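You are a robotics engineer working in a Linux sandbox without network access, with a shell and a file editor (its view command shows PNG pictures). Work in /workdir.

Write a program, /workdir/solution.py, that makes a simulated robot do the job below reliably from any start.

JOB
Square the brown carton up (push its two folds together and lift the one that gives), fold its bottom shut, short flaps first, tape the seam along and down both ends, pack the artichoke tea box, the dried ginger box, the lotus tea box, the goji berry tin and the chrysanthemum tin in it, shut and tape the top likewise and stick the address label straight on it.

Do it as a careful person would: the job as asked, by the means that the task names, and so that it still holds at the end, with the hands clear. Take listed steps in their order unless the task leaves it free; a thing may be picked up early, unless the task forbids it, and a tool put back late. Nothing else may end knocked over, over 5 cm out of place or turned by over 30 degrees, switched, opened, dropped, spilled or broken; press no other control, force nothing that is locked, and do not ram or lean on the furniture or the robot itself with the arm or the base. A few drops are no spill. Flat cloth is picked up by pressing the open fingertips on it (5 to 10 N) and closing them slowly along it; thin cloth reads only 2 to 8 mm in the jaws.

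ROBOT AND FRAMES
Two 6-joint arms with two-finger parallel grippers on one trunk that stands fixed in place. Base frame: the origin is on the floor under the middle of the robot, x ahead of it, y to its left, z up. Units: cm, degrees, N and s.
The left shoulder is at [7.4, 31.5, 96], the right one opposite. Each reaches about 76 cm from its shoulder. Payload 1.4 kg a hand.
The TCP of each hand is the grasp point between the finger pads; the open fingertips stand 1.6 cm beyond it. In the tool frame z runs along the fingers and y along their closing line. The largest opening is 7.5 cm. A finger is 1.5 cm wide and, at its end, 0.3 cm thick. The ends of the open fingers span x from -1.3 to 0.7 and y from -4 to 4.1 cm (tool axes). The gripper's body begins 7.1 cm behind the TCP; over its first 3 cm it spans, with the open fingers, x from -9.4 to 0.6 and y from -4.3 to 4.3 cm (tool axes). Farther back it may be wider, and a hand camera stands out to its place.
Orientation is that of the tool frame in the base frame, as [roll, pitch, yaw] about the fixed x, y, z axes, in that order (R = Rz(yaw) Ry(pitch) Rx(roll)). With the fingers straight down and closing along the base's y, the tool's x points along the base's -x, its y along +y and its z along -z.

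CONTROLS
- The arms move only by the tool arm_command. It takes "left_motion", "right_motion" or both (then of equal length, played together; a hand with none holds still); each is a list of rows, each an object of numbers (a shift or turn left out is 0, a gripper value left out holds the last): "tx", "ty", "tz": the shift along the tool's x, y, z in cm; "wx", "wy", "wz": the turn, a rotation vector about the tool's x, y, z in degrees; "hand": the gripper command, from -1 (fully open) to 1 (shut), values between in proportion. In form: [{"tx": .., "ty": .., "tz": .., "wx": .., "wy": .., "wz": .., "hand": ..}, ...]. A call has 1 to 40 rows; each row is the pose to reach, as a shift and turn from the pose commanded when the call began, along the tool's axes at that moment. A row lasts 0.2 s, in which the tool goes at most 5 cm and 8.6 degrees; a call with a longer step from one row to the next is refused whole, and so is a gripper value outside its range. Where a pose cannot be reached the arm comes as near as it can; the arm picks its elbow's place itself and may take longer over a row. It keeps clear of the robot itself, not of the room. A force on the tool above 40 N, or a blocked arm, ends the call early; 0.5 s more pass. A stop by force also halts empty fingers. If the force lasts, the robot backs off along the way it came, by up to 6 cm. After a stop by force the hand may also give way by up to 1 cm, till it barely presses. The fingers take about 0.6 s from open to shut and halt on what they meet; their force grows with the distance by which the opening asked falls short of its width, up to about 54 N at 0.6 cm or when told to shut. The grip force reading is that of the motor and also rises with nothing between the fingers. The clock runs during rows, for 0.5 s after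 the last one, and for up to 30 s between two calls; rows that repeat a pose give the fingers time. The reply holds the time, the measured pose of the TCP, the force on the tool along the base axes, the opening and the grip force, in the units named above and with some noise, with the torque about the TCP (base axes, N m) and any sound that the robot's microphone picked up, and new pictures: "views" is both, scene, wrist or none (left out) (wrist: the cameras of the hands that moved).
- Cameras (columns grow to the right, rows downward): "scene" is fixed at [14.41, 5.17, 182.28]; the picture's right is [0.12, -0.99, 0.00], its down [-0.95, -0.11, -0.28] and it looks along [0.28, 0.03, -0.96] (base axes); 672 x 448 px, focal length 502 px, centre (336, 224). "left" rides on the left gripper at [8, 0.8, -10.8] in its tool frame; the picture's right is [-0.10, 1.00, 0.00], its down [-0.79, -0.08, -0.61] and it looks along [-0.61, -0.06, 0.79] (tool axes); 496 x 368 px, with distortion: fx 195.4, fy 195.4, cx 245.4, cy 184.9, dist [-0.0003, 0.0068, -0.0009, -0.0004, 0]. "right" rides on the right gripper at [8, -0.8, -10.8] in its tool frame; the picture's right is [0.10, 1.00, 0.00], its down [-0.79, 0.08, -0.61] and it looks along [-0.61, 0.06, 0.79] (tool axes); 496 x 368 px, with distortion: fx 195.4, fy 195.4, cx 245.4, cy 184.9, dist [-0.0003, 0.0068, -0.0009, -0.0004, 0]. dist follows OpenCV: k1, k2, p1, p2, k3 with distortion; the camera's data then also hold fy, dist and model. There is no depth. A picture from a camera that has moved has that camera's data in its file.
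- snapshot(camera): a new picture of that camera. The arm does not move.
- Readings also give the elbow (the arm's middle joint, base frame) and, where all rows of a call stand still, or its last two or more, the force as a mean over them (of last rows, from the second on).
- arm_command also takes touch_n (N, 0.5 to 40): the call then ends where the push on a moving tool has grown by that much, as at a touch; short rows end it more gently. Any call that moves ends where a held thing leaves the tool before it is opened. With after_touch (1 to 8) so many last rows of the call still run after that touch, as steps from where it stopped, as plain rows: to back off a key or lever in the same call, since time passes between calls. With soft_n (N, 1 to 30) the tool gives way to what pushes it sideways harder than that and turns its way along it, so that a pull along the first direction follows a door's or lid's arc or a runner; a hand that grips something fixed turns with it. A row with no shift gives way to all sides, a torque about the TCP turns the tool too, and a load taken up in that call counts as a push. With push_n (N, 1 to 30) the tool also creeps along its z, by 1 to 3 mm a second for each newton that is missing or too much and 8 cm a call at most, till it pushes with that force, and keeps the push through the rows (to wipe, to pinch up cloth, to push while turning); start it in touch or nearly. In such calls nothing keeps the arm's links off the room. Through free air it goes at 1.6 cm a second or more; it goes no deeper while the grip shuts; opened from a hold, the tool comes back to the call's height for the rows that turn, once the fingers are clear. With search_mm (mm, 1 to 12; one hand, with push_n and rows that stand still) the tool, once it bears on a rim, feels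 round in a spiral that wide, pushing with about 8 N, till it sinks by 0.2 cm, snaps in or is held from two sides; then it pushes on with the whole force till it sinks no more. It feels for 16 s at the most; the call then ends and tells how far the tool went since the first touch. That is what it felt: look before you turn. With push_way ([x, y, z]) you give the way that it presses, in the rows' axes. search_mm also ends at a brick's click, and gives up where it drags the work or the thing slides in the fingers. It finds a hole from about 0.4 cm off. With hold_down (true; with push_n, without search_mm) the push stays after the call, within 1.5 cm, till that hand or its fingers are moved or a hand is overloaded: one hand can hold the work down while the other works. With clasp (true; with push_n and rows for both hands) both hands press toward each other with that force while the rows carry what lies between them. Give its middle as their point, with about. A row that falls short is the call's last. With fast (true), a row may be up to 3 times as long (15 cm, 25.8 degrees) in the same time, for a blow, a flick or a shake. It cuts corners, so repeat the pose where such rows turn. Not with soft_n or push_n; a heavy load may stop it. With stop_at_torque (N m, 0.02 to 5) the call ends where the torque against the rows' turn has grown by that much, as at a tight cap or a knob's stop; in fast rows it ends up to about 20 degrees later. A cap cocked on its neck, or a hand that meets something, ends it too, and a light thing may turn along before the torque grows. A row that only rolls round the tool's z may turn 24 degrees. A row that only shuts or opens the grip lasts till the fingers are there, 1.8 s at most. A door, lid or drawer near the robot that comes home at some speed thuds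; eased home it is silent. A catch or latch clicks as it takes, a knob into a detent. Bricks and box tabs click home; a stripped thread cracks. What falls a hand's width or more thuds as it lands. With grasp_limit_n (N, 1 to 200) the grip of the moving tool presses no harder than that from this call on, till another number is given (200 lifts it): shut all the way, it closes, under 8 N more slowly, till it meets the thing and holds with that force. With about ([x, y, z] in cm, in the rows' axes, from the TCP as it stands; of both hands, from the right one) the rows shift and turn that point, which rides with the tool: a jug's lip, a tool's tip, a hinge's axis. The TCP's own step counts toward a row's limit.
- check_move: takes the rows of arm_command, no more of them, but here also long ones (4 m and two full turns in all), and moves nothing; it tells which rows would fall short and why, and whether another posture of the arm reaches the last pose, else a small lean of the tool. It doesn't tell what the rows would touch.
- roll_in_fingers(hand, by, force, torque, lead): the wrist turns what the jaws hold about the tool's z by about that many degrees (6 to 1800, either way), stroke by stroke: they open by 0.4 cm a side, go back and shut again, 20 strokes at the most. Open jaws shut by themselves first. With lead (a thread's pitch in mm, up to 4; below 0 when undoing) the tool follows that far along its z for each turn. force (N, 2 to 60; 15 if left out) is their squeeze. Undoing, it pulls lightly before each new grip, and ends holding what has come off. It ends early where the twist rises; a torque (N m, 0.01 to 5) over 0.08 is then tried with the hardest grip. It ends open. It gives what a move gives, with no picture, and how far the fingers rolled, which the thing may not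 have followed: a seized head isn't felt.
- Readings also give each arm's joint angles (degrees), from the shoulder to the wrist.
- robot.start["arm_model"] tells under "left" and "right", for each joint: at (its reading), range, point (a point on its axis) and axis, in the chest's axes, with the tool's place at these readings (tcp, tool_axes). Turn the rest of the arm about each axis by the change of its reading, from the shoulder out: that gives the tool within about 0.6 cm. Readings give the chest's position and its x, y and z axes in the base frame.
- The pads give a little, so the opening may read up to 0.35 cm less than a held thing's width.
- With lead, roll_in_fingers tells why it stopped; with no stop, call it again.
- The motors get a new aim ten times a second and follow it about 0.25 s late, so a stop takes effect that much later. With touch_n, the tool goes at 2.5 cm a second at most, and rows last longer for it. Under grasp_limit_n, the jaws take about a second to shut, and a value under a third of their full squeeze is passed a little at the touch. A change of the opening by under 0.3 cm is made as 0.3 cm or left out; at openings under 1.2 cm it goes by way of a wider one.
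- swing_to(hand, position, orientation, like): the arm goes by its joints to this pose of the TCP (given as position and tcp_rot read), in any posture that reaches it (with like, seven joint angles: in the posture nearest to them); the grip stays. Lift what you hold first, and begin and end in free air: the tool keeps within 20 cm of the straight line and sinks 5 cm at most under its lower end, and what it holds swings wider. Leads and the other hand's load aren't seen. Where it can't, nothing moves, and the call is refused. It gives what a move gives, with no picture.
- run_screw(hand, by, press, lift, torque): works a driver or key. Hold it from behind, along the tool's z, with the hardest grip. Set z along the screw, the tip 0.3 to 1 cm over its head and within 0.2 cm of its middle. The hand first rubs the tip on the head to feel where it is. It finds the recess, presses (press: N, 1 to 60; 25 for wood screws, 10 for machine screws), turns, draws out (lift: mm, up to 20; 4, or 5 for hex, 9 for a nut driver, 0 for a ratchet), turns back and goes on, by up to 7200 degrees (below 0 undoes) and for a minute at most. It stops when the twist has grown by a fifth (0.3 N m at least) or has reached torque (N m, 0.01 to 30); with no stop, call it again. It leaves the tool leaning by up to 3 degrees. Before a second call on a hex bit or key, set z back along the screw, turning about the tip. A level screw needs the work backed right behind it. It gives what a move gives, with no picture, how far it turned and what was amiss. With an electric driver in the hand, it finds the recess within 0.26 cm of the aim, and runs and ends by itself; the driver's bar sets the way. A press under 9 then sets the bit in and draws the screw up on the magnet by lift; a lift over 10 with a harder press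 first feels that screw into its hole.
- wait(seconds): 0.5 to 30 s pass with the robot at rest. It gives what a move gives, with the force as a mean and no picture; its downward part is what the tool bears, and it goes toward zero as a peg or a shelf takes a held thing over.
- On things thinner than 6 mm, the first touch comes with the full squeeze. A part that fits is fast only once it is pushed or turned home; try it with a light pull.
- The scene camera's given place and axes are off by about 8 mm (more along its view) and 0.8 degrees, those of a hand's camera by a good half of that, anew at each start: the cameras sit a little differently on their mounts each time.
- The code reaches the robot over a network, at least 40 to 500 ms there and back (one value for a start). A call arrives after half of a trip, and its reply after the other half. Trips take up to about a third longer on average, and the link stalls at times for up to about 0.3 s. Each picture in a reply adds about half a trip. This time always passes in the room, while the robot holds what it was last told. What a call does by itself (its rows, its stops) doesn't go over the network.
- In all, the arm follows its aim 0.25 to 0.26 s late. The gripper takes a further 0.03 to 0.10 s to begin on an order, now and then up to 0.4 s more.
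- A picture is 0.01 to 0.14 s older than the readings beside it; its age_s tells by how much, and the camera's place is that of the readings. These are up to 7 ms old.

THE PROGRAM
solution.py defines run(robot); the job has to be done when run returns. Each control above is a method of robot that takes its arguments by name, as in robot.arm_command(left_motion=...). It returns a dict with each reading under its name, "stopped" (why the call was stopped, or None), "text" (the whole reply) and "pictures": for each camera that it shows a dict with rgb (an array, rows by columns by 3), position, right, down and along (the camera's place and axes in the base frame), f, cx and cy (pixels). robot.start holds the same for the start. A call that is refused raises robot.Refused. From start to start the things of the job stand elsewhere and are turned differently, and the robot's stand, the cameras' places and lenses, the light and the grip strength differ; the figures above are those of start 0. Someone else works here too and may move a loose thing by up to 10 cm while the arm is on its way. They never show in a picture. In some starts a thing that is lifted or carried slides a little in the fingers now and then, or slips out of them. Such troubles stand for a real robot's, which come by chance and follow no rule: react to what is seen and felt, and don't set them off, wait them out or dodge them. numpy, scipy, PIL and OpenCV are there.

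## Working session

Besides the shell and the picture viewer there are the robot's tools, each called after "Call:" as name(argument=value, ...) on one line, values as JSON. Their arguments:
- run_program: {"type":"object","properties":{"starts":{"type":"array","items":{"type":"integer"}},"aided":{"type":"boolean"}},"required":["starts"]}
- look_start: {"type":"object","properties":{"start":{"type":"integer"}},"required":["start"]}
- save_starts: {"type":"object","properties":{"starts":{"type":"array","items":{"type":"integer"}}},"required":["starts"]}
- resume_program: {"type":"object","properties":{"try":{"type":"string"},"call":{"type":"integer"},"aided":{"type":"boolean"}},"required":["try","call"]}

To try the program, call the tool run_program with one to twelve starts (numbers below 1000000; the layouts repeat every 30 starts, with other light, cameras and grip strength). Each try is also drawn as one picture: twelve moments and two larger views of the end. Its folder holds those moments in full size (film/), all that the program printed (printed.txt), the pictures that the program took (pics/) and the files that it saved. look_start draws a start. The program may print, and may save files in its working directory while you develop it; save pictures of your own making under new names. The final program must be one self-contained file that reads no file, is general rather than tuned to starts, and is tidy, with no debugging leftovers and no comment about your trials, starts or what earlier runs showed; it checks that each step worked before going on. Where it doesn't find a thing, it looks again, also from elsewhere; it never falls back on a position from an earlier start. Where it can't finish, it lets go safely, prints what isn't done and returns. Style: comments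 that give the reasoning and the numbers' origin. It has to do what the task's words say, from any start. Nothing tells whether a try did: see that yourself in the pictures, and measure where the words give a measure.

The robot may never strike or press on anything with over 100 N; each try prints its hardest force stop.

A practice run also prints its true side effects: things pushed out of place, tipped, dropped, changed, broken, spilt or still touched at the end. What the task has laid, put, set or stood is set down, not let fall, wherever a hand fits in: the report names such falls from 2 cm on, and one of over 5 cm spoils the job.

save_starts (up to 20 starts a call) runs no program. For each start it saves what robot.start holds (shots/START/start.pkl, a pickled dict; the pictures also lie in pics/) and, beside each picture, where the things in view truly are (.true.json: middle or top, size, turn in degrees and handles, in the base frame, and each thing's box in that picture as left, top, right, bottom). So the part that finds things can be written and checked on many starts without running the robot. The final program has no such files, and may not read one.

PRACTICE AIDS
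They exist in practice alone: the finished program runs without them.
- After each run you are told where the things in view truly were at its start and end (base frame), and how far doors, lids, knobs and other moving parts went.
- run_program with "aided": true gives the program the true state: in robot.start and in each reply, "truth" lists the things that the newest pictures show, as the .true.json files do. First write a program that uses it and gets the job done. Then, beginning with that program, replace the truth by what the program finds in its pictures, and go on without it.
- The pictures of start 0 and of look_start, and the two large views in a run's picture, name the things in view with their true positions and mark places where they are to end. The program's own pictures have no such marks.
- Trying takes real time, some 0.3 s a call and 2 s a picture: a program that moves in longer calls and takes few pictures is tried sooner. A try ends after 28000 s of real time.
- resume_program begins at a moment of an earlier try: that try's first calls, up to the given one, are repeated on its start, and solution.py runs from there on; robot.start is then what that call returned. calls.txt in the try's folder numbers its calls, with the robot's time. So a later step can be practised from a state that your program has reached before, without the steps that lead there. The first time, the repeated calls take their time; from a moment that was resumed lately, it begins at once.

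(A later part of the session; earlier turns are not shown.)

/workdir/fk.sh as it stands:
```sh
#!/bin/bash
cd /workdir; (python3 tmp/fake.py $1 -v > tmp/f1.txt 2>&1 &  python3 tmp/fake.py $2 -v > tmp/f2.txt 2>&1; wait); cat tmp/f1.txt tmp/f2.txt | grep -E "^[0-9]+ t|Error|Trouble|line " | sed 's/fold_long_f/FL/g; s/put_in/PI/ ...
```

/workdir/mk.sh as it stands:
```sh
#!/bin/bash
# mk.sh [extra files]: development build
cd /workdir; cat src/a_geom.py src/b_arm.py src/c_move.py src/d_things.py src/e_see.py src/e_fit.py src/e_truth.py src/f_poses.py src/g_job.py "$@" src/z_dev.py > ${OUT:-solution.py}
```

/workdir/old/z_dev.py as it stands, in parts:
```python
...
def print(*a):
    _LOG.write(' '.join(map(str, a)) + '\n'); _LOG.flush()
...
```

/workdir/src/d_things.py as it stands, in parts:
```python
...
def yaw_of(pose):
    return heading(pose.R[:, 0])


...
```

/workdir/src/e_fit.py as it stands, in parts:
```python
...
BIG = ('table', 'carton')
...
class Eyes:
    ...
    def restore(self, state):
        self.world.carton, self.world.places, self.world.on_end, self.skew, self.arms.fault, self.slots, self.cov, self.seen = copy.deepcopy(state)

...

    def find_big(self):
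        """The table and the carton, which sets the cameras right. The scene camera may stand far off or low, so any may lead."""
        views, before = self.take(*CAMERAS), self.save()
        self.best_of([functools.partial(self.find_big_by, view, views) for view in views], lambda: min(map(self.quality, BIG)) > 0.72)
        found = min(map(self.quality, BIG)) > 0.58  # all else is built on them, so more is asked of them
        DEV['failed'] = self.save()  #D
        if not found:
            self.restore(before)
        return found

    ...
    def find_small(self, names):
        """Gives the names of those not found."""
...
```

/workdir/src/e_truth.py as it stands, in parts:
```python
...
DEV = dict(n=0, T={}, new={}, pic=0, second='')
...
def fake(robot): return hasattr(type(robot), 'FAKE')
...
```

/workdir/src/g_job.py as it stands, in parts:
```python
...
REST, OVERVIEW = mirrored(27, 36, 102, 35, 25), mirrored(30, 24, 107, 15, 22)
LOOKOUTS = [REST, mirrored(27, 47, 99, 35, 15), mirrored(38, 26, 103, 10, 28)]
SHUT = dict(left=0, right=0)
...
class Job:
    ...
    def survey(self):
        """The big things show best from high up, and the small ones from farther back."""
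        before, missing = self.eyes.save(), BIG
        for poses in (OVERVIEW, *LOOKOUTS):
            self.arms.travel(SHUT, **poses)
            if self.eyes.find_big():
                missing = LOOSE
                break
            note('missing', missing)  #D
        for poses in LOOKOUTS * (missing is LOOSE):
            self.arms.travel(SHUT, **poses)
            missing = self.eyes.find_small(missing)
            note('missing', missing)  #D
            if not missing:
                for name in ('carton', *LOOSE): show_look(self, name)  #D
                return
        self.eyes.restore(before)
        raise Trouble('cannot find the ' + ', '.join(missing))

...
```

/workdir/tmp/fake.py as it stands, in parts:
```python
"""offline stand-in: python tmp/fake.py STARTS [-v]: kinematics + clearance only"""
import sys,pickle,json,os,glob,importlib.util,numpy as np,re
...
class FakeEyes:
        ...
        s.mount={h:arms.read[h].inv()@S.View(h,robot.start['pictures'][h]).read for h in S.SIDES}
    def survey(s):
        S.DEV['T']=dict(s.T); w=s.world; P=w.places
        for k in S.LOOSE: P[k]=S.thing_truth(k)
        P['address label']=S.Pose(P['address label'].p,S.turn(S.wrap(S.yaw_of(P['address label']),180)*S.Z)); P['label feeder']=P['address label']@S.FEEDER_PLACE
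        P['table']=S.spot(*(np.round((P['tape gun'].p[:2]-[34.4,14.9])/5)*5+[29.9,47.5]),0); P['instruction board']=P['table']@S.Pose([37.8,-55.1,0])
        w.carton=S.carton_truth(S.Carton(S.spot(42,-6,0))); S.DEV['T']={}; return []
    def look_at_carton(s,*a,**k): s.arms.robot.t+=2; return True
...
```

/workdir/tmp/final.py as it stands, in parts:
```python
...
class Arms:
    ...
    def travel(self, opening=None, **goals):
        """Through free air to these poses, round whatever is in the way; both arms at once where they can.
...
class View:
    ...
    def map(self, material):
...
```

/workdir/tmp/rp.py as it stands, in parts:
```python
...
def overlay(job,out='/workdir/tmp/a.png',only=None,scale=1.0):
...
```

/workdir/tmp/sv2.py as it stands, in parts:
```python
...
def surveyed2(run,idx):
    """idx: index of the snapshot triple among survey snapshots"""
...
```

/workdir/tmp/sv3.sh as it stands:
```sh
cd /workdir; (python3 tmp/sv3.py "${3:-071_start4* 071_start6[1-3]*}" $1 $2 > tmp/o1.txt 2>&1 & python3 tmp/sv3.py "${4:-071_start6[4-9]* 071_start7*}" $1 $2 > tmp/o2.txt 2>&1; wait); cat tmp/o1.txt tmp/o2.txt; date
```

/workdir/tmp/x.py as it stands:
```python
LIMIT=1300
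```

```bash
cd /workdir; python3 - <<'P'
p='tmp/fake.py'; s=open(p).read()
s=s.replace("    def survey(s):\n","    def find_small(s,names): return []\n    def find_big(s):\n").replace("S.DEV['T']={}; return []","S.DEV['T']={}; return True")
open(p,'w').write(s)
P
./mk.sh tmp/x.py; ./fk.sh 7:9 19:21 220; timeout 500 bash tmp/sv3.sh 0 0 '062_*' '063_*'
```

```text
7 t775 E 0.2 0.7 0.8 1.0 1.4 0.8 1.0 G 4.2, 4.9 0.7 2.0 1.0 2.2 1.6 4.2, 4.9 2.6 approachT:r.24x84x5=0.2 PF:l.11x11x6=-0.1 PF:r.24x84x5=0.2 PF:r.11x8x0=-0.4 PF:r.12x12x8=-0.7 overbend:l.11x11x6=-0.1 overbend:l.5x5x4=0.1 
8 t791 E 2.9 3.0 0.8 1.0 1.9 0.8 1.0 G 4.4, 6.0 0.5 1.8 1.0 1.9 1.8 4.4, 6.0 5.9 run_gun:arms=0.9 brace:arms=0.9 reach_for:l.11x11x6=0.0 grasp:l.8x5x4=-1.3 grasp:l.5x5x4=-1.3 approachT:l.j4=3.8 reach_forT:l.j4=3.8 PI:l.5
19 t777 E 2.7 3.0 0.8 1.0 1.8 0.8 1.0 G 4.7, 6.2 0.8 1.7 1.0 2.0 1.7 4.7, 6.2 2.9 run_gun:arms=0.9 brace:arms=0.9 reach_for:l.11x11x6=0.3 reach_for:l.8x5x4=0.4 grasp:l.8x5x4=-1.5 grasp:l.5x5x4=-1.6 approachT:l.j4=3.8 PI:
20 t793 E 2.1 1.8 0.8 1.0 1.9 0.8 1.0 G 5.2, 5.4 0.7 2.0 0.9 2.1 1.5 5.2, 5.4 5.1 run_gun:arms=0.9 brace:arms=0.9 reach_for:l.11x11x6=0.2 reach_for:l.8x5x4=0.4 grasp:l.8x5x4=-1.3 grasp:l.5x5x4=-1.4 reach_forT:l.j4=3.7 ap
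104   | 0.76 0.74 d0.5/0 b0.5/-3 | 0.78 0.75 d0.4/0 b0.5/-3   5s
189   | 0.77 0.81 d1.1/0 b1.5/-1 | 0.80 0.81 d1.1/0 b1.5/-1   4s
Traceback (most recent call last):
  File "/workdir/tmp/sv3.py", line 25, in <module>
    o+=' | '+line(job,run); m=LOOSE
             ~~~~^^^^^^^^^
  File "/workdir/tmp/sv3.py", line 12, in line
    e=job.eyes; d=job.carton.place.gap(carton_truth(job.carton).place); P=job.world.places; b=P['table'].inv()@P['instruction board']; k=int(run.split('start')[1])%30
                                       ~~~~~~~~~~~~^^^^^^^^^^^^
  File "/workdir/tmp/fk/v12108/sol.py", line 1334, in carton_truth
    if n in DEV['new'] or n in T and n == 'back wall': c.shear = 180 - T[n]['now'] if n == 'back wall' else T[n]['now']; break
                                                                                                            ~^^^
KeyError: 'left wall'
468   | 0.74 0.76 d0.9/0 b0.1/0 | 0.76 0.76 d0.9/0 b0.1/0   5s
480   | 0.77 0.74 d1.0/0 b1.1/-1 | 0.80 0.74 d1.1/0 b1.1/-1   5s
492   | 0.79 0.72 d1.1/0 b0.1/-0 | 0.81 0.73 d1.1/0 b0.0/-0   9s
493   | 0.85 0.78 d0.9/0 b0.0/0 | 0.90 0.79 d0.8/0 b0.1/0   4s
494   | 0.79 0.81 d0.5/0 b0.5/-3 | 0.81 0.82 d0.4/0 b0.5/-3   5s
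496   | 0.77 0.77 d1.4/0 b0.1/-0 | 0.78 0.78 d1.3/0 b0.1/-0   5s
498   | 0.61 0.64 d0.4/3 b0.2/0 | 0.62 0.63 d0.3/3 b0.2/0   9s
Traceback (most recent call last):
  File "/workdir/tmp/sv3.py", line 25, in <module>
    o+=' | '+line(job,run); m=LOOSE
             ~~~~^^^^^^^^^
  File "/workdir/tmp/sv3.py", line 12, in line
    e=job.eyes; d=job.carton.place.gap(carton_truth(job.carton).place); P=job.world.places; b=P['table'].inv()@P['instruction board']; k=int(run.split('start')[1])%30
                                       ~~~~~~~~~~~~^^^^^^^^^^^^
  File "/workdir/tmp/fk/v12109/sol.py", line 1334, in carton_truth
    if n in DEV['new'] or n in T and n == 'back wall': c.shear = 180 - T[n]['now'] if n == 'back wall' else T[n]['now']; break
                                                                                                            ~^^^
KeyError: 'left wall'
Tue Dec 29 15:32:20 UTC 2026
```

```bash
cd /workdir; sed -n 1,75p src/e_truth.py | cut -c1-260; cat tmp/sv2.py | cut -c1-260
```

```text
# ---------------- development layer: logs against the truth, resume ----------------
import json, time, os, pickle, base64, zlib, builtins
np.set_printoptions(suppress=True, linewidth=200)
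_LOG = open('log.txt', 'w'); _DAT = open('dat.jsonl', 'w')
DEV = dict(n=0, T={}, new={}, pic=0, second='')
def note(*a):
    _LOG.write(' '.join(map(str, a)) + '\n'); _LOG.flush()
def digits(vs): return ''.join('?' if v != v else '%d' % np.clip(v * 30, 0, 9) for v in vs)
def f1(v): return '(' + ' '.join('%.1f' % x for x in v) + ')'
def dump(**kw):
    _DAT.write(json.dumps(kw, default=lambda a: a.tolist()) + '\n'); _DAT.flush()
def trace(arms, control, r):
    DEV['n'] += 1
    if r.get('clock', 0) > globals().get('LIMIT', 1500): raise RuntimeError('out of time')
    new = {t['name'].replace('brown carton ', ''): t for t in r.get('truth', [])}
    DEV['new'] = dict(DEV['new'] if control == 'snapshot' else {}, **new); DEV['T'].update(new)
    extra = [l[:260] for l in r['text'].split('\n') if l and not l.startswith(('left_', 'right_', 'chest', 'clock', 'left joints', 'right joints', 'stopped')) and 'stops so far' not in l]
    if control != 'snapshot' and (extra or r['stopped']): note('   >>', DEV['n'], (r['stopped'] or '')[:200], *extra)
    dump(n=DEV['n'], control=control, extra=extra, r={k: v for k, v in r.items() if k not in ('pictures', 'text', 'arm_model')})
def flaps():
    return ' '.join('%s=%.0f' % (''.join(w[0] for w in n.split()), t['now']) for n, t in DEV['T'].items() if 'now' in t and (n == 'back wall' and abs(t['now'] - 90) > 4 or 'flap' in n and abs(t['now']) > 5 and abs(t['now'] - 90) > 1.5))
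def carton_truth(c):
    T = DEV['T']; t = T['brown carton']; c = c.copy(); second = c.flaps['lower', 'near'] > 45
    yaw = yaw_of(c.place) + wrap(t['yaw'] + 90 - yaw_of(c.place), 180); R = turn(yaw * Z)
    for n in ('left wall', 'right wall', 'back wall'):
        if n in DEV['new'] or n in T and n == 'back wall': c.shear = 180 - T[n]['now'] if n == 'back wall' else T[n]['now']; break
    if second: c.shear = 90
    p = vec(*t['centre']) + R @ (-7.5 * cos(c.shear) * Y + (0 if c.lying else (-1 if second else 1) * (7.5 * sin(c.shear) + .175)) * X)
    c.place = spot(*p[:2], yaw)
    for wall, n in dict(left='left', right='right', near='back' if second else 'front', far='front' if second else 'back').items():
        k = '%s %s flap' % (n, 'top' if second else 'bottom')
        if k in T: c.flaps['upper', wall] = T[k]['now']
    return c
def thing_truth(name):
    t = DEV['T'].get({'tape gun': 'red tape gun'}.get(name, name))
    return t and Pose(t['centre'], turn(t['yaw'] * Z)) @ {'tape gun': Pose([14.1, -4.9, 0]), 'address label': Pose(R=turn(90 * Z))}.get(name, Pose())
def off_truth(k):
    if 'brown carton' not in DEV['T']: return ''
    t = carton_truth(k).place
    return 'D%s t%.0f' % (f1([*(k.place.inv() @ t.p)[:2], wrap(yaw_of(t) - yaw_of(k.place))]), DEV['T']['brown carton']['tilt'])
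def show(job, tag, *more):
    a, o = job.arms, '%d %s' % (DEV['n'], tag)
    for h in SIDES:
        e = a.tip(h) - a.goal[h] @ TIP
        if a.goal[h].gap(REST[h])[0] > 1: o += ' |%s%s' % (h[0], f1(job.carton.place.R.T @ e)) + (' w%.2f' % a.width(h) if .1 < a.width(h) < 7.3 else '')
    o += ' ' + off_truth(job.carton)
    for m in more:
        if m in DEV['T']: t = DEV['T'][m]; o += ' %s y%.0f t%.0f' % (f1(job.carton.place.inv() @ vec(*t['centre'])), wrap(t['yaw'] - yaw_of(job.carton.place) - 90, 180), t['tilt'])
    note(o, flaps(), *[m for m in more if m not in DEV['T']])
def show_look(job, name):
    e, c = job.eyes, job.carton; o = '%d  see %s q%.2f/%d %s' % (DEV['n'], name[:6], e.quality(name), e.seen.get(name, (0, 0))[1], DEV['second'] if DEV['second'][-1:] != '2' else '')
    if name == 'carton':
        o += ' %s sh%.0f f%s %s %s' % (f1([*c.place.p[:2], yaw_of(c.place)]), c.shear, str([round(c.flaps['upper', w]) for w in OUT]).replace(', ', ','), off_truth(c), flaps())
    elif name in job.world.holder: g = job.world.places[name] @ GUN_GRIP; o += ' slid' + f1([*g.p, *turn_of(g.R)])
    else:
        p, t = e.place(name), thing_truth(name); o += ' ' + f1([*p.p, yaw_of(p)]) + (' D' + f1([*(t.p - p.p), wrap(yaw_of(t) - yaw_of(p), 180) * (name not in TINS)]) if t else '')
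    note(o)
def film(job, *cams, always=False):
    if not always and not globals().get('FILM'): return
    for c in cams or ['scene']:
        trace(job.arms, 'snapshot', job.arms.robot.snapshot(camera=c)); dump(pic=c, n=DEV['n'], tag='film', expect=expected(job.world))
def expected(w):
    w = w.carton; return w and dict(p=w.place.p, yaw=yaw_of(w.place), lying=w.lying, shear=w.shear, flaps=list(w.flaps.values()))
def fake(robot): return hasattr(type(robot), 'FAKE')
def true_roller(job):
    """the true roller in the true rim's axes, the gun's lean and its tilt"""
    t = DEV['T'].get('red tape gun')
    if not t or 'brown carton' not in DEV['T']: return ''
    rim = carton_truth(job.carton).rim; c, h = rim.inv() @ vec(*t['centre']), rim.inv() @ vec(*t['handles'][0]); d = h - c
    own = vec(-9.4, -1.8); lean = math.degrees(math.atan2(d[1], d[2])) - math.degrees(math.atan2(1.8, 9.4))
    r = c + gun_over(0, 0, 0, lean).R @ vec(14.1, -4.9, 0)
    g = job.carton.rim.inv() @ job.eyes.place('tape gun')
    return 'bel%s %.0f true%s %.0f t%.0f' % (f1(g.p), math.degrees(math.atan2(-g.R[1, 0], -g.R[2, 0])), f1(r), lean, t['tilt'])
import sys
args=sys.argv[1:]; sys.argv=sys.argv[:1]
exec(open('/workdir/tmp/sv.py').read())
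exec(open('/workdir/tmp/rp.py').read())
def surveyed2(run,idx):
    """idx: index of the snapshot triple among survey snapshots"""
    D=[]
    for l in open('/workdir/runs/%s/dat.jsonl'%run):
        D.append(json.loads(l))
        if D[-1].get('step')==1: break
    st=open_state([d for d in D if d.get('step')==0][0]['state']); P='/workdir/runs/%s/pics/'%run
    start=dict(st['arms']['reply'],**st['model'],pictures={c:pic(P+'000_%s.png'%c) for c in CAMERAS})
    F=[f for f in sorted(glob.glob(P+'*.png')) if not f.split('/')[-1].startswith('000_')]
    PI=[(d,f) for d,f in zip([d for d in D if 'pic' in d],F) if d['tag']!='film'][3*idx:3*idx+3]
    R={d['n']:d for d in D if 'r' in d}; k=PI[0][0]['n']
    T={t['name'].replace('brown carton ',''):t for d in R.values() for t in d['r'].get('truth',[])}
    class Rb:
        Refused=Exception
        def snapshot(s,camera): return dict(R[k]['r'],text='',stopped=None,pictures={camera:pic([f for d,f in PI if f.endswith(camera+'.png')][0])})
    r=Rb(); r.start=start; job=Job(r); a=job.arms; a.reply=R[k-1]['r']; a.read={s:a.reading(s) for s in SIDES}
    DEV['T'].clear(); DEV['T'].update(T); return job
def report(job):
    e=job.eyes
    return ' '.join('%s %.2f/%d'%(n[:5],e.quality(n),e.seen.get(n,(0,0))[1]) for n in ('table','carton','instruction board',*LOOSE))+' table'+f1([*job.world.places['table'].p[:2],yaw_of(job.world.places['table'])])+' '+off_truth(job.carton)+' '+str(errors(job)
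if args:
    for i in map(int,args[1:]):
        job=surveyed2(args[0],i); m=job.eyes.survey(); print(i,m,report(job),flush=True); overlay(job,'/workdir/tmp/a%d.png'%i)
```

```bash
cd /workdir; python3 - <<'P'
p='tmp/sv2.py'; s=open(p).read()
s=s.replace("DEV['T'].clear(); DEV['T'].update(T); return job","DEV['T'].clear(); DEV['T'].update(T); DEV['new']={}; return job")
open(p,'w').write(s)
p='src/e_truth.py'; s=open(p).read()
s=s.replace("if n in DEV['new'] or n in T and n == 'back wall':","if n in T and (n in DEV['new'] or n == 'back wall'):")
open(p,'w').write(s)
P
./mk.sh tmp/x.py; timeout 500 bash tmp/sv3.sh 0 0 '062_*' '063_*'
```

```text
104   | 0.76 0.74 d0.5/0 b0.5/-3 | 0.78 0.75 d0.4/0 b0.5/-3   6s
189   | 0.77 0.81 d1.1/0 b1.5/-1 | 0.80 0.81 d1.1/0 b1.5/-1   5s
423   | 0.89 0.76 d0.5/0 b0.0/-0 | 0.92 0.79 d0.4/0 b0.0/-0   4s
451   | 0.86 0.83 d0.4/0 b1.4/-7 | 0.90 0.83 d0.4/0 b1.4/-7   4s
452   | 0.89 0.73 d0.3/1 b0.1/0 | 0.93 0.75 d0.2/1 b0.1/0   4s
455   | 0.88 0.78 d1.1/0 b3.1/2 | 0.92 0.78 d1.0/0 b3.2/2   4s
457   | 0.87 0.80 d0.2/0 b0.1/0 | 0.92 0.81 d0.2/0 b0.0/-0   4s
458   | 0.74 0.69 d0.6/0 b1.0/-0 | 0.78 0.73 d0.5/0 b0.9/0   9s
460   | 0.77 0.76 d1.2/1 b0.8/-0 | 0.80 0.77 d1.1/1 b0.8/-0   5s
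462   | BIG 0.55 0.72 d1.3/0 b1.4/2 6s
464   | 0.77 0.78 d0.7/0 b0.6/-3 | 0.80 0.79 d0.7/0 b0.6/-3   4s
_78   | 0.74 0.78 d1.2/0 b0.0/-0 | 0.77 0.79 d1.1/0 b0.1/-0   5s
468   | 0.74 0.76 d0.9/0 b0.1/0 | 0.76 0.76 d0.9/0 b0.1/0   6s
480   | 0.77 0.74 d1.0/0 b1.1/-1 | 0.80 0.74 d1.1/0 b1.1/-1   5s
492   | 0.79 0.72 d1.1/0 b0.1/-0 | 0.81 0.73 d1.1/0 b0.0/-0   11s
493   | 0.85 0.78 d0.9/0 b0.0/0 | 0.90 0.79 d0.8/0 b0.1/0   4s
494   | 0.79 0.81 d0.5/0 b0.5/-3 | 0.81 0.82 d0.4/0 b0.5/-3   5s
496   | 0.77 0.77 d1.4/0 b0.1/-0 | 0.78 0.78 d1.3/0 b0.1/-0   5s
498   | 0.61 0.64 d0.4/3 b0.2/0 | 0.62 0.63 d0.3/3 b0.2/0   9s
499   | 0.72 0.79 d0.7/0 b0.8/0 | 0.75 0.79 d0.7/0 b0.8/0   8s
508   | 0.76 0.76 d0.9/1 b0.1/-0 | 0.78 0.78 d0.9/1 b0.1/-0   4s
509   | 0.78 0.77 d1.0/0 b0.9/-0 | 0.80 0.78 d1.0/0 b0.8/-0   4s
528   | 0.79 0.79 d1.1/0 b0.0/-0 | 0.81 0.79 d1.0/0 b0.0/-0   5s
_78   | 0.74 0.78 d1.2/0 b0.0/-0 | 0.76 0.78 d1.1/0 b0.0/0   5s
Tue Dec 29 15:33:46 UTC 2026
```

```bash
cd /workdir; cat > tmp/c462.py <<'P'
import sys
sys.argv=sys.argv[:1]
exec(open('/workdir/tmp/sv2.py').read())
job=surveyed2('062_start462',0); e=job.eyes; ok=e.find_big(); e.restore(DEV['failed']); print(ok,e.seen, job.world.places['table'].p, yaw_of(job.world.places['table'])); overlay(job,'/workdir/tmp/a.png')
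P
python3 tmp/c462.py
```

```text
False {np.str_('left'): (np.float64(18.66907964207254), np.float64(19.0)), np.str_('right'): (np.float64(19.793750830696887), np.float64(20.0)), np.str_('table'): (np.float64(163.87643488728156), np.float64(294.0)), np.str_('instruction board'): (np.float64(45.31982005003428), np.float64(77.0)), np.str_('carton'): (np.float64(185.6569071040543), np.float64(255.49999999999997))} [30.67979455 48.71056759 74.        ] -0.3998077310391266
```

View /workdir/tmp/a.png

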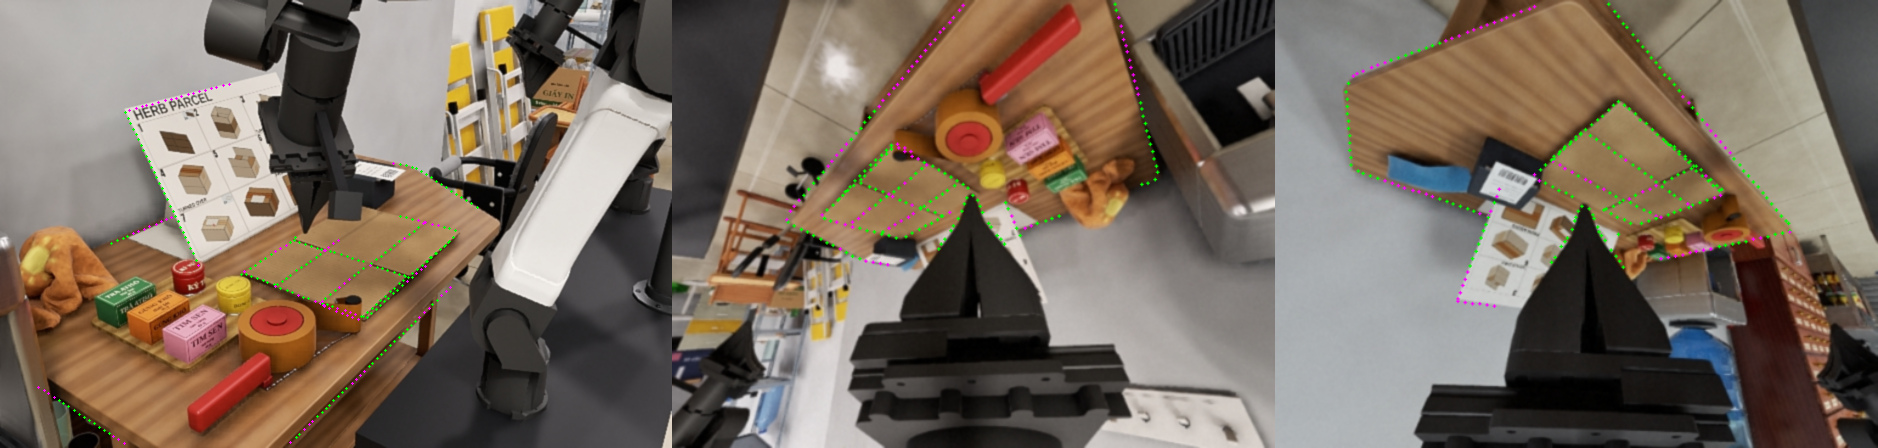

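```bash
cd /workdir; head -20 src/a_geom.py; cat tmp/sub.py; python3 - <<'P'
p='src/e_fit.py'; s=open(p).read()
a='''    def find_big(self):
'''
assert a in s
s=s.replace(a,'''    def find_big(self, least):
''')
a='''        found = min(map(self.quality, BIG)) > 0.58  # all else is built on them, so more is asked of them
'''
assert a in s
s=s.replace(a,'''        found = min(map(self.quality, BIG)) > least
''')
open(p,'w').write(s)
p='src/g_job.py'; s=open(p).read()
a='''        for poses in (OVERVIEW, *LOOKOUTS):
            self.arms.travel(SHUT, **poses)
            if self.eyes.find_big():
'''
assert a in s
s=s.replace(a,'''        # All else is built on the big ones, so a fair match counts only once no lookout has given a good one.
        for least, poses in itertools.product((0.58, 0.5), (OVERVIEW, *LOOKOUTS)):
            self.arms.travel(SHUT, **poses)
            if self.eyes.find_big(least):
''')
open(p,'w').write(s)
for p in ('tmp/fake.py',):
    s=open(p).read().replace("def find_big(s):","def find_big(s,least):"); open(p,'w').write(s)
p='tmp/sv3.py'; s=open(p).read().replace("e.find_big()","e.find_big(.58)"); open(p,'w').write(s)
P
grep -n "^import\|^from" src/*.py
```

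```text
import collections
import contextlib
import copy
import functools
import itertools
import math
import re

import cv2
import numpy as np
from scipy.spatial import ConvexHull
from scipy.spatial.transform import Rotation

SIDES = ('left', 'right')
X, Y, Z = np.eye(3)


def vec(*v):
    return np.array(v, float)

"""sub(file, old, new[, old, new ...]); between(file, from, upto, new); before(file, marker, new). file: name in src/"""
def _f(p): return '/workdir/'+p if '/' in p else '/workdir/src/'+p
def sub(p,*a):
    s=open(_f(p)).read()
    for x,y in (zip(a[::2],a[1::2]) if isinstance(a[0],str) else a):
        assert x in s,x
        s=s.replace(x,y)
    open(_f(p),'w').write(s)
def between(p,a,b,new):
    s=open(_f(p)).read(); i=s.index(a); j=s.index(b,i+1) if b else len(s)
    open(_f(p),'w').write(s[:i]+new+s[j:])
def before(p,a,new): sub(p,a,new+a)
src/a_geom.py:1:import collections
src/a_geom.py:2:import contextlib
src/a_geom.py:3:import copy
src/a_geom.py:4:import functools
src/a_geom.py:5:import itertools
src/a_geom.py:6:import math
src/a_geom.py:7:import re
src/a_geom.py:9:import cv2
src/a_geom.py:10:import numpy as np
src/a_geom.py:11:from scipy.spatial import ConvexHull
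src/a_geom.py:12:from scipy.spatial.transform import Rotation
src/e_truth.py:4:import json, time, os, pickle, base64, zlib, builtins
```

```bash
cd /workdir; ./mk.sh tmp/x.py; ./fk.sh 7:8 19:20 120; rm -rf old/src_072; cp -r src old/src_072
```

```text
7 t775 E 0.2 0.7 0.8 1.0 1.4 0.8 1.0 G 4.2, 4.9 0.7 2.0 1.0 2.2 1.6 4.2, 4.9 2.6 approachT:r.24x84x5=0.2 PF:l.11x11x6=-0
19 t777 E 2.7 3.0 0.8 1.0 1.8 0.8 1.0 G 4.7, 6.2 0.8 1.7 1.0 2.0 1.7 4.7, 6.2 2.9 run_gun:arms=0.9 brace:arms=0.9 reach_
```

Call:
run_program(starts=[613,625,628,632,633,667,672,676,682,696,727,498], aided=true)

```text
start 613: the program ran to its end; ended at 818 s after 494 calls; force stops 0; side effects: none; picture: runs/072_start613/film.png
truly, at the start (base frame, cm): brown carton middle [31.6, 4.8, 74.2], turned -83.0 degrees; artichoke tea box middle [55.3, 35.0, 76.8], turned -91.0 degrees; brown carton inside top [27.2, 4.2, 81.8], turned -83.0 degrees; dried ginger box middle [47.9, 35.1, 76.8], turned -91.0 degrees; lotus tea box middle [40.5, 35.2, 76.8], turned -91.0 degrees; goji berry tin middle [52.9, 24.3, 76.8], turned -91.0 degrees; chrysanthemum tin middle [42.9, 24.4, 76.8], turned -91.0 degrees; address label middle [45.8, -30.6, 81.5], turned -83.0 degrees; red tape gun middle [29.3, 34.0, 76.9], turned -90.0 degrees; brown carton front bottom flap middle [22.8, 3.7, 74.2], turned to 0.0 degrees (shut 90.0, open 0.0); brown carton left bottom flap middle [22.7, 7.2, 74.8], turned to 0.0 degrees (shut 90.0, open 0.0); brown carton left wall middle [31.2, 8.3, 74.8], turned to 2.0 degrees (shut 90.0, open 0.0); brown carton back bottom flap middle [24.7, -11.2, 75.1], turned to 0.0 degrees (shut 90.0, open 0.0); brown carton back wall middle [33.5, -10.1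, 75.1], turned to 178.0 degrees (shut 90.0, open 0.0); brown carton front top flap middle [40.4, 5.9, 74.2], turned to 0.0 degrees (shut 90.0, open 0.0); brown carton left top flap middle [39.6, 9.4, 74.8], turned to 0.0 degrees (shut 90.0, open 0.0)
truly, at the end (base frame, cm): brown carton middle [44.9, 4.7, 79.2], turned -116.0 degrees; address label middle [41.1, 6.9, 84.5], turned -24.0 degrees; red tape gun middle [30.1, 34.4, 76.9], turned -89.0 degrees; brown carton left top flap middle [41.2, 14.7, 83.9], turned to 90.0 degrees (shut 90.0, open 0.0); brown carton back top flap middle [34.5, 9.7, 84.3], turned to 90.2 degrees (shut 90.0, open 0.0); brown carton left wall middle [42.8, 18.1, 79.2], turned to 89.8 degrees (shut 90.0, open 0.0); label feeder middle [48.4, -30.3, 77.7], turned -83.0 degrees; brown carton back wall middle [31.1, 11.4, 79.2], turned to 90.2 degrees (shut 90.0, open 0.0); herb order board middle [48.3, 30.6, 74.4], turned -92.0 degrees; brown carton front top flap middle [41.5, 6.4, 84.3], turned to 90.3 degrees (shut 90.0, open 0.0); brown carton right top flap middle [34.8, 1.4, 83.9], turned to 90.0 degrees (shut 90.0, open 0.0); brown carton right wall middle [33.1, -2.0, 79.2], turned to 89.8 degrees (shut 90.0, open 0.0)
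truly, parts that move: brown carton front bottom flap turns from 90 (shut) to 0 (open) degrees: 0 at the start, 0 to 90.3 on the way, 90 at the end; brown carton left bottom flap turns from 90 (shut) to 0 (open) degrees: 0 at the start, 0 to 129.9 on the way, 89.7 at the end; brown carton left wall turns from 90 (shut) to 0 (open) degrees: 2 at the start, 2 to 113.6 on the way, 89.8 at the end; brown carton back bottom flap turns from 90 (shut) to 0 (open) degrees: 0 at the start, -20.8 to 90.3 on the way, 90 at the end; brown carton back wall turns from 90 (shut) to 0 (open) degrees: 178 at the start, 45 to 178 on the way, 90.2 at the end; brown carton front top flap turns from 90 (shut) to 0 (open) degrees: 0 at the start, -19 to 90.3 on the way, 90.3 at the end; brown carton left top flap turns from 90 (shut) to 0 (open) degrees: 0 at the start, -0.8 to 125.6 on the way, 90 at the end; brown carton back top flap turns from 90 (shut) to 0 (open) degrees: 0 at the start, -0.5 to 90.3 on the way, 90.2 at the end

start 625: the program ran to its end; ended at 909 s after 535 calls; force stops 0; side effects: none; picture: runs/072_start625/film.png
truly, at the start (base frame, cm): brown carton middle [45.6, -1.7, 74.2], turned -71.0 degrees; artichoke tea box middle [65.0, 31.5, 76.8], turned -90.0 degrees; brown carton inside top [41.4, -3.1, 81.8], turned -71.0 degrees; dried ginger box middle [57.6, 31.5, 76.8], turned -90.0 degrees; lotus tea box middle [50.2, 31.5, 76.8], turned -90.0 degrees; goji berry tin middle [62.8, 20.7, 76.8], turned -90.0 degrees; chrysanthemum tin middle [52.8, 20.7, 76.8], turned -90.0 degrees; address label middle [53.3, -35.4, 81.5], turned -110.0 degrees; red tape gun middle [39.4, 29.5, 76.9], turned -90.0 degrees; herb order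 board middle [57.8, 26.5, 74.4], turned -90.0 degrees; brown carton right bottom flap middle [43.5, -21.9, 74.4], turned to -0.0 degrees (shut 90.0, open 0.0); brown carton left wall middle [44.5, 1.7, 74.8], turned to 2.0 degrees (shut 90.0, open 0.0); label feeder middle [55.8, -36.3, 77.7], turned -110.0 degrees; brown carton back bottom flap middle [42.0, -18.7, 75.1], turned to 0.0 degrees (shut 90.0, open 0.0); brown carton left bottom flap middle [36.5, -1.1, 74.8], turned to 0.0 degrees (shut 90.0, open 0.0); brown carton left top flap middle [52.5, 4.4, 74.8], turned to 0.0 degrees (shut 90.0, open 0.0)
truly, at the end (base frame, cm): brown carton middle [49.7, -3.1, 79.2], turned -122.0 degrees; address label middle [45.8, -0.4, 84.5], turned -32.0 degrees; red tape gun middle [38.7, 27.9, 76.9], turned -99.0 degrees; brown carton right wall middle [37.5, -8.3, 79.2], turned to 92.4 degrees (shut 90.0, open 0.0); brown carton right top flap middle [39.6, -5.2, 83.9], turned to 90.0 degrees (shut 90.0, open 0.0); label feeder middle [55.8, -36.3, 77.7], turned -110.0 degrees; brown carton back wall middle [36.9, 5.5, 79.2], turned to 87.6 degrees (shut 90.0, open 0.0); brown carton back top flap middle [40.2, 3.5, 84.3], turned to 90.2 degrees (shut 90.0, open 0.0); brown carton left top flap middle [47.0, 7.6, 83.9], turned to 90.0 degrees (shut 90.0, open 0.0); brown carton left wall middle [49.2, 10.7, 79.2], turned to 92.4 degrees (shut 90.0, open 0.0); brown carton front top flap middle [46.4, -1.1, 84.3], turned to 90.3 degrees (shut 90.0, open 0.0); herb order board middle [57.8, 26.5, 74.4], turned -90.0 degrees
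truly, parts that move: brown carton right bottom flap turns from 90 (shut) to 0 (open) degrees: -0 at the start, -1.2 to 129.8 on the way, 89.7 at the end; brown carton left wall turns from 90 (shut) to 0 (open) degrees: 2 at the start, 2 to 103.9 on the way, 92.4 at the end; brown carton back bottom flap turns from 90 (shut) to 0 (open) degrees: 0 at the start, -22.3 to 90.3 on the way, 90 at the end; brown carton left bottom flap turns from 90 (shut) to 0 (open) degrees: 0 at the start, 0 to 127.5 on the way, 89.7 at the end; brown carton left top flap turns from 90 (shut) to 0 (open) degrees: 0 at the start, -2.8 to 129.2 on the way, 90 at the end; brown carton back wall turns from 90 (shut) to 0 (open) degrees: 178 at the start, 45 to 178 on the way, 87.6 at the end; brown carton front bottom flap turns from 90 (shut) to 0 (open) degrees: 0 at the start, 0 to 90.3 on the way, 90 at the end; brown carton back top flap turns from 90 (shut) to 0 (open) degrees: 0 at the start, -0.7 to 90.3 on the way, 90.2 at the end

start 628: the program ran to its end; ended at 1041 s after 594 calls; force stops 0; side effects: none; picture: runs/072_start628/film.png
truly, at the start (base frame, cm): brown carton middle [46.8, 1.0, 74.2], turned -90.0 degrees; artichoke tea box middle [65.0, 31.5, 76.8], turned -90.0 degrees; brown carton inside top [42.3, 1.0, 81.8], turned -90.0 degrees; dried ginger box middle [57.6, 31.5, 76.8], turned -90.0 degrees; lotus tea box middle [50.2, 31.5, 76.8], turned -90.0 degrees; goji berry tin middle [62.8, 20.7, 76.8], turned -90.0 degrees; chrysanthemum tin middle [52.8, 20.7, 76.8], turned -90.0 degrees; address label middle [57.7, -31.5, 81.5], turned -90.0 degrees; brown carton right bottom flap middle [38.3, -17.5, 74.4], turned to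 -0.0 degrees (shut 90.0, open 0.0); brown carton back bottom flap middle [37.9, -14.0, 75.1], turned to 0.0 degrees (shut 90.0, open 0.0); label feeder middle [60.3, -31.5, 77.7], turned -90.0 degrees; brown carton back wall middle [46.8, -14.0, 75.1], turned to 178.0 degrees (shut 90.0, open 0.0); red tape gun middle [39.3, 29.0, 76.9], turned -90.0 degrees; water cooler cool paddle middle [64.4, 59.5, 80.1], turned to -0.0 degrees (shut 0.0, open 22.0); water cooler cold paddle middle [64.4, 70.5, 80.1], turned to -0.0 degrees (shut 0.0, open 22.0); brown carton back top flap middle [55.7, -14.0, 75.1], turned to 0.0 degrees (shut 90.0, open 0.0)
truly, at the end (base frame, cm): brown carton middle [50.6, -2.0, 79.2], turned -120.0 degrees; address label middle [47.1, 1.3, 84.5], turned -29.0 degrees; red tape gun middle [38.5, 29.1, 76.9], turned -90.0 degrees; brown carton right wall middle [38.5, -7.5, 79.2], turned to 92.4 degrees (shut 90.0, open 0.0); brown carton right top flap middle [40.6, -4.3, 83.9], turned to 90.0 degrees (shut 90.0, open 0.0); brown carton back wall middle [37.6, 6.3, 79.2], turned to 87.6 degrees (shut 90.0, open 0.0); label feeder middle [60.3, -31.5, 77.7], turned -90.0 degrees; brown carton back top flap middle [40.9, 4.3, 84.3], turned to 90.2 degrees (shut 90.0, open 0.0); brown carton front top flap middle [47.3, -0.1, 84.3], turned to 90.3 degrees (shut 90.0, open 0.0); herb order board middle [57.8, 26.5, 74.4], turned -90.0 degrees
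truly, parts that move: brown carton right bottom flap turns from 90 (shut) to 0 (open) degrees: -0 at the start, -0.2 to 128.4 on the way, 89.7 at the end; brown carton back bottom flap turns from 90 (shut) to 0 (open) degrees: 0 at the start, -21.4 to 90.3 on the way, 90 at the end; brown carton back wall turns from 90 (shut) to 0 (open) degrees: 178 at the start, 45 to 178 on the way, 87.6 at the end; water cooler cool paddle turns from 0 (shut) to 22 (open) degrees: -0 at the start, -0 to -0 on the way, -0 at the end; water cooler cold paddle turns from 0 (shut) to 22 (open) degrees: -0 at the start, -0 to -0 on the way, -0 at the end; brown carton back top flap turns from 90 (shut) to 0 (open) degrees: 0 at the start, -1.2 to 90.3 on the way, 90.2 at the end; brown carton left bottom flap turns from 90 (shut) to 0 (open) degrees: 0 at the start, -1.8 to 121.2 on the way, 89.7 at the end; brown carton front bottom flap turns from 90 (shut) to 0 (open) degrees: 0 at the start, 0 to 90.3 on the way, 90 at the end

start 632: the program ran to its end; ended at 793 s after 494 calls; force stops 0; side effects: none; picture: runs/072_start632/film.png
truly, at the start (base frame, cm): brown carton middle [41.8, 1.0, 74.2], turned -90.0 degrees; artichoke tea box middle [49.6, 37.0, 76.8], turned -5.0 degrees; brown carton inside top [37.3, 1.0, 81.8], turned -90.0 degrees; dried ginger box middle [49.0, 29.6, 76.8], turned -5.0 degrees; lotus tea box middle [48.4, 22.2, 76.8], turned -5.0 degrees; goji berry tin middle [60.2, 33.9, 76.8], turned -5.0 degrees; chrysanthemum tin middle [59.4, 23.9, 76.8], turned -5.0 degrees; address label middle [52.7, -31.5, 81.5], turned -90.0 degrees; brown carton right bottom flap middle [33.3, -17.5, 74.4], turned to -0.0 degrees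 (shut 90.0, open 0.0); label feeder middle [55.3, -31.5, 77.7], turned -90.0 degrees; red tape gun middle [34.3, 29.0, 76.9], turned -90.0 degrees; brown carton right wall middle [41.8, -17.5, 74.4], turned to 2.0 degrees (shut 90.0, open 0.0); brown carton back bottom flap middle [32.9, -14.0, 75.1], turned to 0.0 degrees (shut 90.0, open 0.0); brown carton back wall middle [41.8, -14.0, 75.1], turned to 178.0 degrees (shut 90.0, open 0.0); brown carton back top flap middle [50.7, -14.0, 75.1], turned to 0.0 degrees (shut 90.0, open 0.0); water cooler cool paddle middle [59.4, 59.5, 80.1], turned to -0.0 degrees (shut 0.0, open 22.0)
truly, at the end (base frame, cm): brown carton middle [46.8, -1.2, 79.2], turned -117.0 degrees; address label middle [42.6, 1.4, 84.5], turned -27.0 degrees; red tape gun middle [35.7, 29.6, 76.9], turned -90.0 degrees; brown carton back top flap middle [36.9, 4.6, 84.3], turned to 89.9 degrees (shut 90.0, open 0.0); brown carton back wall middle [33.4, 6.4, 79.2], turned to 87.6 degrees (shut 90.0, open 0.0); herb order board middle [54.0, 29.4, 74.4], turned -5.0 degrees; brown carton right wall middle [35.0, -7.4, 79.2], turned to 92.4 degrees (shut 90.0, open 0.0); label feeder middle [55.3, -31.5, 77.7], turned -90.0 degrees; brown carton right top flap middle [36.9, -4.1, 83.9], turned to 89.8 degrees (shut 90.0, open 0.0); brown carton front top flap middle [43.4, 0.5, 84.3], turned to 90.1 degrees (shut 90.0, open 0.0)
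truly, parts that move: brown carton right bottom flap turns from 90 (shut) to 0 (open) degrees: -0 at the start, -0 to 132 on the way, 89.7 at the end; brown carton right wall turns from 90 (shut) to 0 (open) degrees: 2 at the start, 2 to 135 on the way, 92.4 at the end; brown carton back bottom flap turns from 90 (shut) to 0 (open) degrees: 0 at the start, -22.5 to 90.3 on the way, 90 at the end; brown carton back wall turns from 90 (shut) to 0 (open) degrees: 178 at the start, 45 to 178 on the way, 87.6 at the end; brown carton back top flap turns from 90 (shut) to 0 (open) degrees: 0 at the start, -2 to 90.3 on the way, 89.9 at the end; water cooler cool paddle turns from 0 (shut) to 22 (open) degrees: -0 at the start, -0 to -0 on the way, -0 at the end; brown carton left bottom flap turns from 90 (shut) to 0 (open) degrees: 0 at the start, 0 to 128.1 on the way, 89.7 at the end; brown carton left wall turns from 90 (shut) to 0 (open) degrees: 2 at the start, 2 to 107.5 on the way, 92.4 at the end

start 633: the program ran to its end; ended at 760 s after 474 calls; force stops 0; side effects: none; picture: runs/072_start633/film.png
truly, at the start (base frame, cm): brown carton middle [41.8, 1.0, 74.2], turned -90.0 degrees; artichoke tea box middle [60.0, 31.5, 76.8], turned -90.0 degrees; brown carton inside top [37.3, 1.0, 81.8], turned -90.0 degrees; dried ginger box middle [52.6, 31.5, 76.8], turned -90.0 degrees; lotus tea box middle [45.2, 31.5, 76.8], turned -90.0 degrees; goji berry tin middle [57.8, 20.7, 76.8], turned -90.0 degrees; chrysanthemum tin middle [47.8, 20.7, 76.8], turned -90.0 degrees; address label middle [52.7, -31.5, 81.5], turned -90.0 degrees; brown carton back bottom flap middle [32.9, -14.0, 75.1], turned to 0.0 degrees (shut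 90.0, open 0.0); brown carton back wall middle [41.8, -14.0, 75.1], turned to 178.0 degrees (shut 90.0, open 0.0); brown carton front bottom flap middle [32.9, 1.0, 74.2], turned to 0.0 degrees (shut 90.0, open 0.0); brown carton left bottom flap middle [33.3, 4.5, 74.8], turned to 0.0 degrees (shut 90.0, open 0.0); brown carton left wall middle [41.8, 4.5, 74.8], turned to 2.0 degrees (shut 90.0, open 0.0); brown carton back top flap middle [50.7, -14.0, 75.1], turned to 0.0 degrees (shut 90.0, open 0.0); brown carton front top flap middle [50.7, 1.0, 74.2], turned to 0.0 degrees (shut 90.0, open 0.0); brown carton left top flap middle [50.3, 4.5, 74.8], turned to 0.0 degrees (shut 90.0, open 0.0)
truly, at the end (base frame, cm): brown carton middle [47.4, -0.2, 79.2], turned -121.0 degrees; address label middle [43.4, 2.8, 84.5], turned -32.0 degrees; red tape gun middle [34.4, 28.9, 76.9], turned -89.0 degrees; brown carton left top flap middle [44.5, 10.1, 83.9], turned to 90.0 degrees (shut 90.0, open 0.0); brown carton back top flap middle [37.5, 5.7, 84.3], turned to 90.2 degrees (shut 90.0, open 0.0); brown carton back wall middle [34.2, 7.6, 79.2], turned to 90.1 degrees (shut 90.0, open 0.0); brown carton left wall middle [46.5, 13.4, 79.2], turned to 89.9 degrees (shut 90.0, open 0.0); label feeder middle [55.3, -31.5, 77.7], turned -90.0 degrees; herb order board middle [52.8, 26.5, 74.4], turned -90.0 degrees; brown carton right wall middle [35.1, -5.9, 79.2], turned to 89.9 degrees (shut 90.0, open 0.0); brown carton right top flap middle [37.0, -2.6, 83.9], turned to 90.0 degrees (shut 90.0, open 0.0); brown carton front top flap middle [44.1, 1.8, 84.3], turned to 90.3 degrees (shut 90.0, open 0.0)
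truly, parts that move: brown carton back bottom flap turns from 90 (shut) to 0 (open) degrees: 0 at the start, -20.5 to 90.3 on the way, 90 at the end; brown carton back wall turns from 90 (shut) to 0 (open) degrees: 178 at the start, 45 to 178 on the way, 90.1 at the end; brown carton front bottom flap turns from 90 (shut) to 0 (open) degrees: 0 at the start, -1.1 to 90.3 on the way, 90 at the end; brown carton left bottom flap turns from 90 (shut) to 0 (open) degrees: 0 at the start, 0 to 125.6 on the way, 89.7 at the end; brown carton left wall turns from 90 (shut) to 0 (open) degrees: 2 at the start, 2 to 115.3 on the way, 89.9 at the end; brown carton back top flap turns from 90 (shut) to 0 (open) degrees: 0 at the start, -1.3 to 90.3 on the way, 90.2 at the end; brown carton front top flap turns from 90 (shut) to 0 (open) degrees: 0 at the start, -17.5 to 90.3 on the way, 90.3 at the end; brown carton left top flap turns from 90 (shut) to 0 (open) degrees: 0 at the start, -2.1 to 124.7 on the way, 90 at the end

start 667: the program ran to its end; ended at 855 s after 527 calls; force stops 0; side effects: none; picture: runs/072_start667/film.png
truly, at the start (base frame, cm): brown carton middle [31.1, 0.5, 74.2], turned -84.0 degrees; artichoke tea box middle [55.0, 31.5, 76.8], turned -90.0 degrees; brown carton inside top [26.6, 0.0, 81.8], turned -84.0 degrees; dried ginger box middle [47.6, 31.5, 76.8], turned -90.0 degrees; lotus tea box middle [40.2, 31.5, 76.8], turned -90.0 degrees; goji berry tin middle [52.8, 20.7, 76.8], turned -90.0 degrees; chrysanthemum tin middle [42.8, 20.7, 76.8], turned -90.0 degrees; address label middle [41.8, -35.3, 81.5], turned -66.0 degrees; brown carton left wall middle [30.7, 4.0, 74.8], turned to 2.0 degrees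 (shut 90.0, open 0.0); brown carton left bottom flap middle [22.3, 3.1, 74.8], turned to 0.0 degrees (shut 90.0, open 0.0); brown carton front bottom flap middle [22.2, -0.5, 74.2], turned to 0.0 degrees (shut 90.0, open 0.0); brown carton left top flap middle [39.2, 4.9, 74.8], turned to 0.0 degrees (shut 90.0, open 0.0); brown carton back wall middle [32.6, -14.4, 75.1], turned to 178.0 degrees (shut 90.0, open 0.0); brown carton front top flap middle [39.9, 1.4, 74.2], turned to 0.0 degrees (shut 90.0, open 0.0); brown carton back bottom flap middle [23.8, -15.4, 75.1], turned to 0.0 degrees (shut 90.0, open 0.0); brown carton right wall middle [33.0, -17.9, 74.4], turned to 2.0 degrees (shut 90.0, open 0.0)
truly, at the end (base frame, cm): brown carton middle [44.4, 1.0, 79.2], turned -112.0 degrees; address label middle [40.5, 3.1, 84.6], turned -22.0 degrees; red tape gun middle [29.3, 29.5, 76.9], turned -89.0 degrees; label feeder middle [44.2, -34.3, 77.7], turned -66.0 degrees; brown carton left top flap middle [40.1, 11.1, 83.9], turned to 90.0 degrees (shut 90.0, open 0.0); brown carton left wall middle [41.7, 14.6, 79.2], turned to 92.4 degrees (shut 90.0, open 0.0); brown carton back top flap middle [34.0, 6.0, 84.3], turned to 90.2 degrees (shut 90.0, open 0.0); herb order board middle [48.0, 26.8, 74.4], turned -91.0 degrees; brown carton back wall middle [30.5, 7.4, 79.2], turned to 87.6 degrees (shut 90.0, open 0.0); brown carton right wall middle [33.2, -6.1, 79.2], turned to 92.4 degrees (shut 90.0, open 0.0); brown carton right top flap middle [34.8, -2.7, 83.9], turned to 90.0 degrees (shut 90.0, open 0.0); brown carton front top flap middle [40.9, 2.4, 84.3], turned to 90.3 degrees (shut 90.0, open 0.0)
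truly, parts that move: brown carton left wall turns from 90 (shut) to 0 (open) degrees: 2 at the start, 2 to 118.3 on the way, 92.4 at the end; brown carton left bottom flap turns from 90 (shut) to 0 (open) degrees: 0 at the start, 0 to 130.6 on the way, 89.7 at the end; brown carton front bottom flap turns from 90 (shut) to 0 (open) degrees: 0 at the start, -0.9 to 90.3 on the way, 90 at the end; brown carton left top flap turns from 90 (shut) to 0 (open) degrees: 0 at the start, -4 to 128 on the way, 90 at the end; brown carton back wall turns from 90 (shut) to 0 (open) degrees: 178 at the start, 45 to 178 on the way, 87.6 at the end; brown carton front top flap turns from 90 (shut) to 0 (open) degrees: 0 at the start, -20.2 to 90.3 on the way, 90.3 at the end; brown carton back bottom flap turns from 90 (shut) to 0 (open) degrees: 0 at the start, -21.7 to 90.2 on the way, 89.9 at the end; brown carton right wall turns from 90 (shut) to 0 (open) degrees: 2 at the start, 2 to 135 on the way, 92.4 at the end

start 672: the program ran to its end; ended at 819 s after 490 calls; force stops 0; side effects: none; picture: runs/072_start672/film.png
truly, at the start (base frame, cm): brown carton middle [46.8, 1.1, 74.2], turned -90.0 degrees; artichoke tea box middle [65.0, 31.5, 76.8], turned -90.0 degrees; brown carton inside top [42.3, 1.1, 81.8], turned -90.0 degrees; dried ginger box middle [57.6, 31.5, 76.8], turned -90.0 degrees; lotus tea box middle [50.2, 31.5, 76.8], turned -90.0 degrees; goji berry tin middle [62.8, 20.7, 76.8], turned -90.0 degrees; chrysanthemum tin middle [52.8, 20.7, 76.8], turned -90.0 degrees; address label middle [57.6, -30.8, 81.5], turned -84.0 degrees; brown carton right bottom flap middle [38.3, -17.4, 74.4], turned to -0.0 degrees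 (shut 90.0, open 0.0); brown carton back bottom flap middle [37.9, -13.9, 75.1], turned to 0.0 degrees (shut 90.0, open 0.0); brown carton right wall middle [46.8, -17.5, 74.4], turned to 2.0 degrees (shut 90.0, open 0.0); label feeder middle [60.1, -30.6, 77.7], turned -84.0 degrees; red tape gun middle [39.3, 29.0, 76.9], turned -90.0 degrees; brown carton back wall middle [46.8, -13.9, 75.1], turned to 178.0 degrees (shut 90.0, open 0.0); brown carton back top flap middle [55.7, -13.9, 75.1], turned to 0.0 degrees (shut 90.0, open 0.0)
truly, at the end (base frame, cm): brown carton middle [47.5, -6.5, 79.2], turned -128.0 degrees; address label middle [44.0, -3.0, 84.5], turned -39.0 degrees; red tape gun middle [39.7, 29.4, 76.9], turned -89.0 degrees; brown carton right wall middle [34.7, -10.2, 79.2], turned to 92.2 degrees (shut 90.0, open 0.0); brown carton right top flap middle [37.2, -7.4, 83.9], turned to 90.0 degrees (shut 90.0, open 0.0); brown carton back wall middle [35.8, 3.5, 79.2], turned to 87.8 degrees (shut 90.0, open 0.0); brown carton back top flap middle [38.8, 1.1, 84.3], turned to 90.2 degrees (shut 90.0, open 0.0); brown carton front top flap middle [44.5, -4.1, 84.3], turned to 90.3 degrees (shut 90.0, open 0.0); brown carton left top flap middle [46.1, 4.4, 83.9], turned to 90.0 degrees (shut 90.0, open 0.0); label feeder middle [60.1, -30.6, 77.7], turned -84.0 degrees; brown carton left wall middle [48.6, 7.3, 79.2], turned to 92.2 degrees (shut 90.0, open 0.0); herb order board middle [57.8, 26.5, 74.4], turned -90.0 degrees
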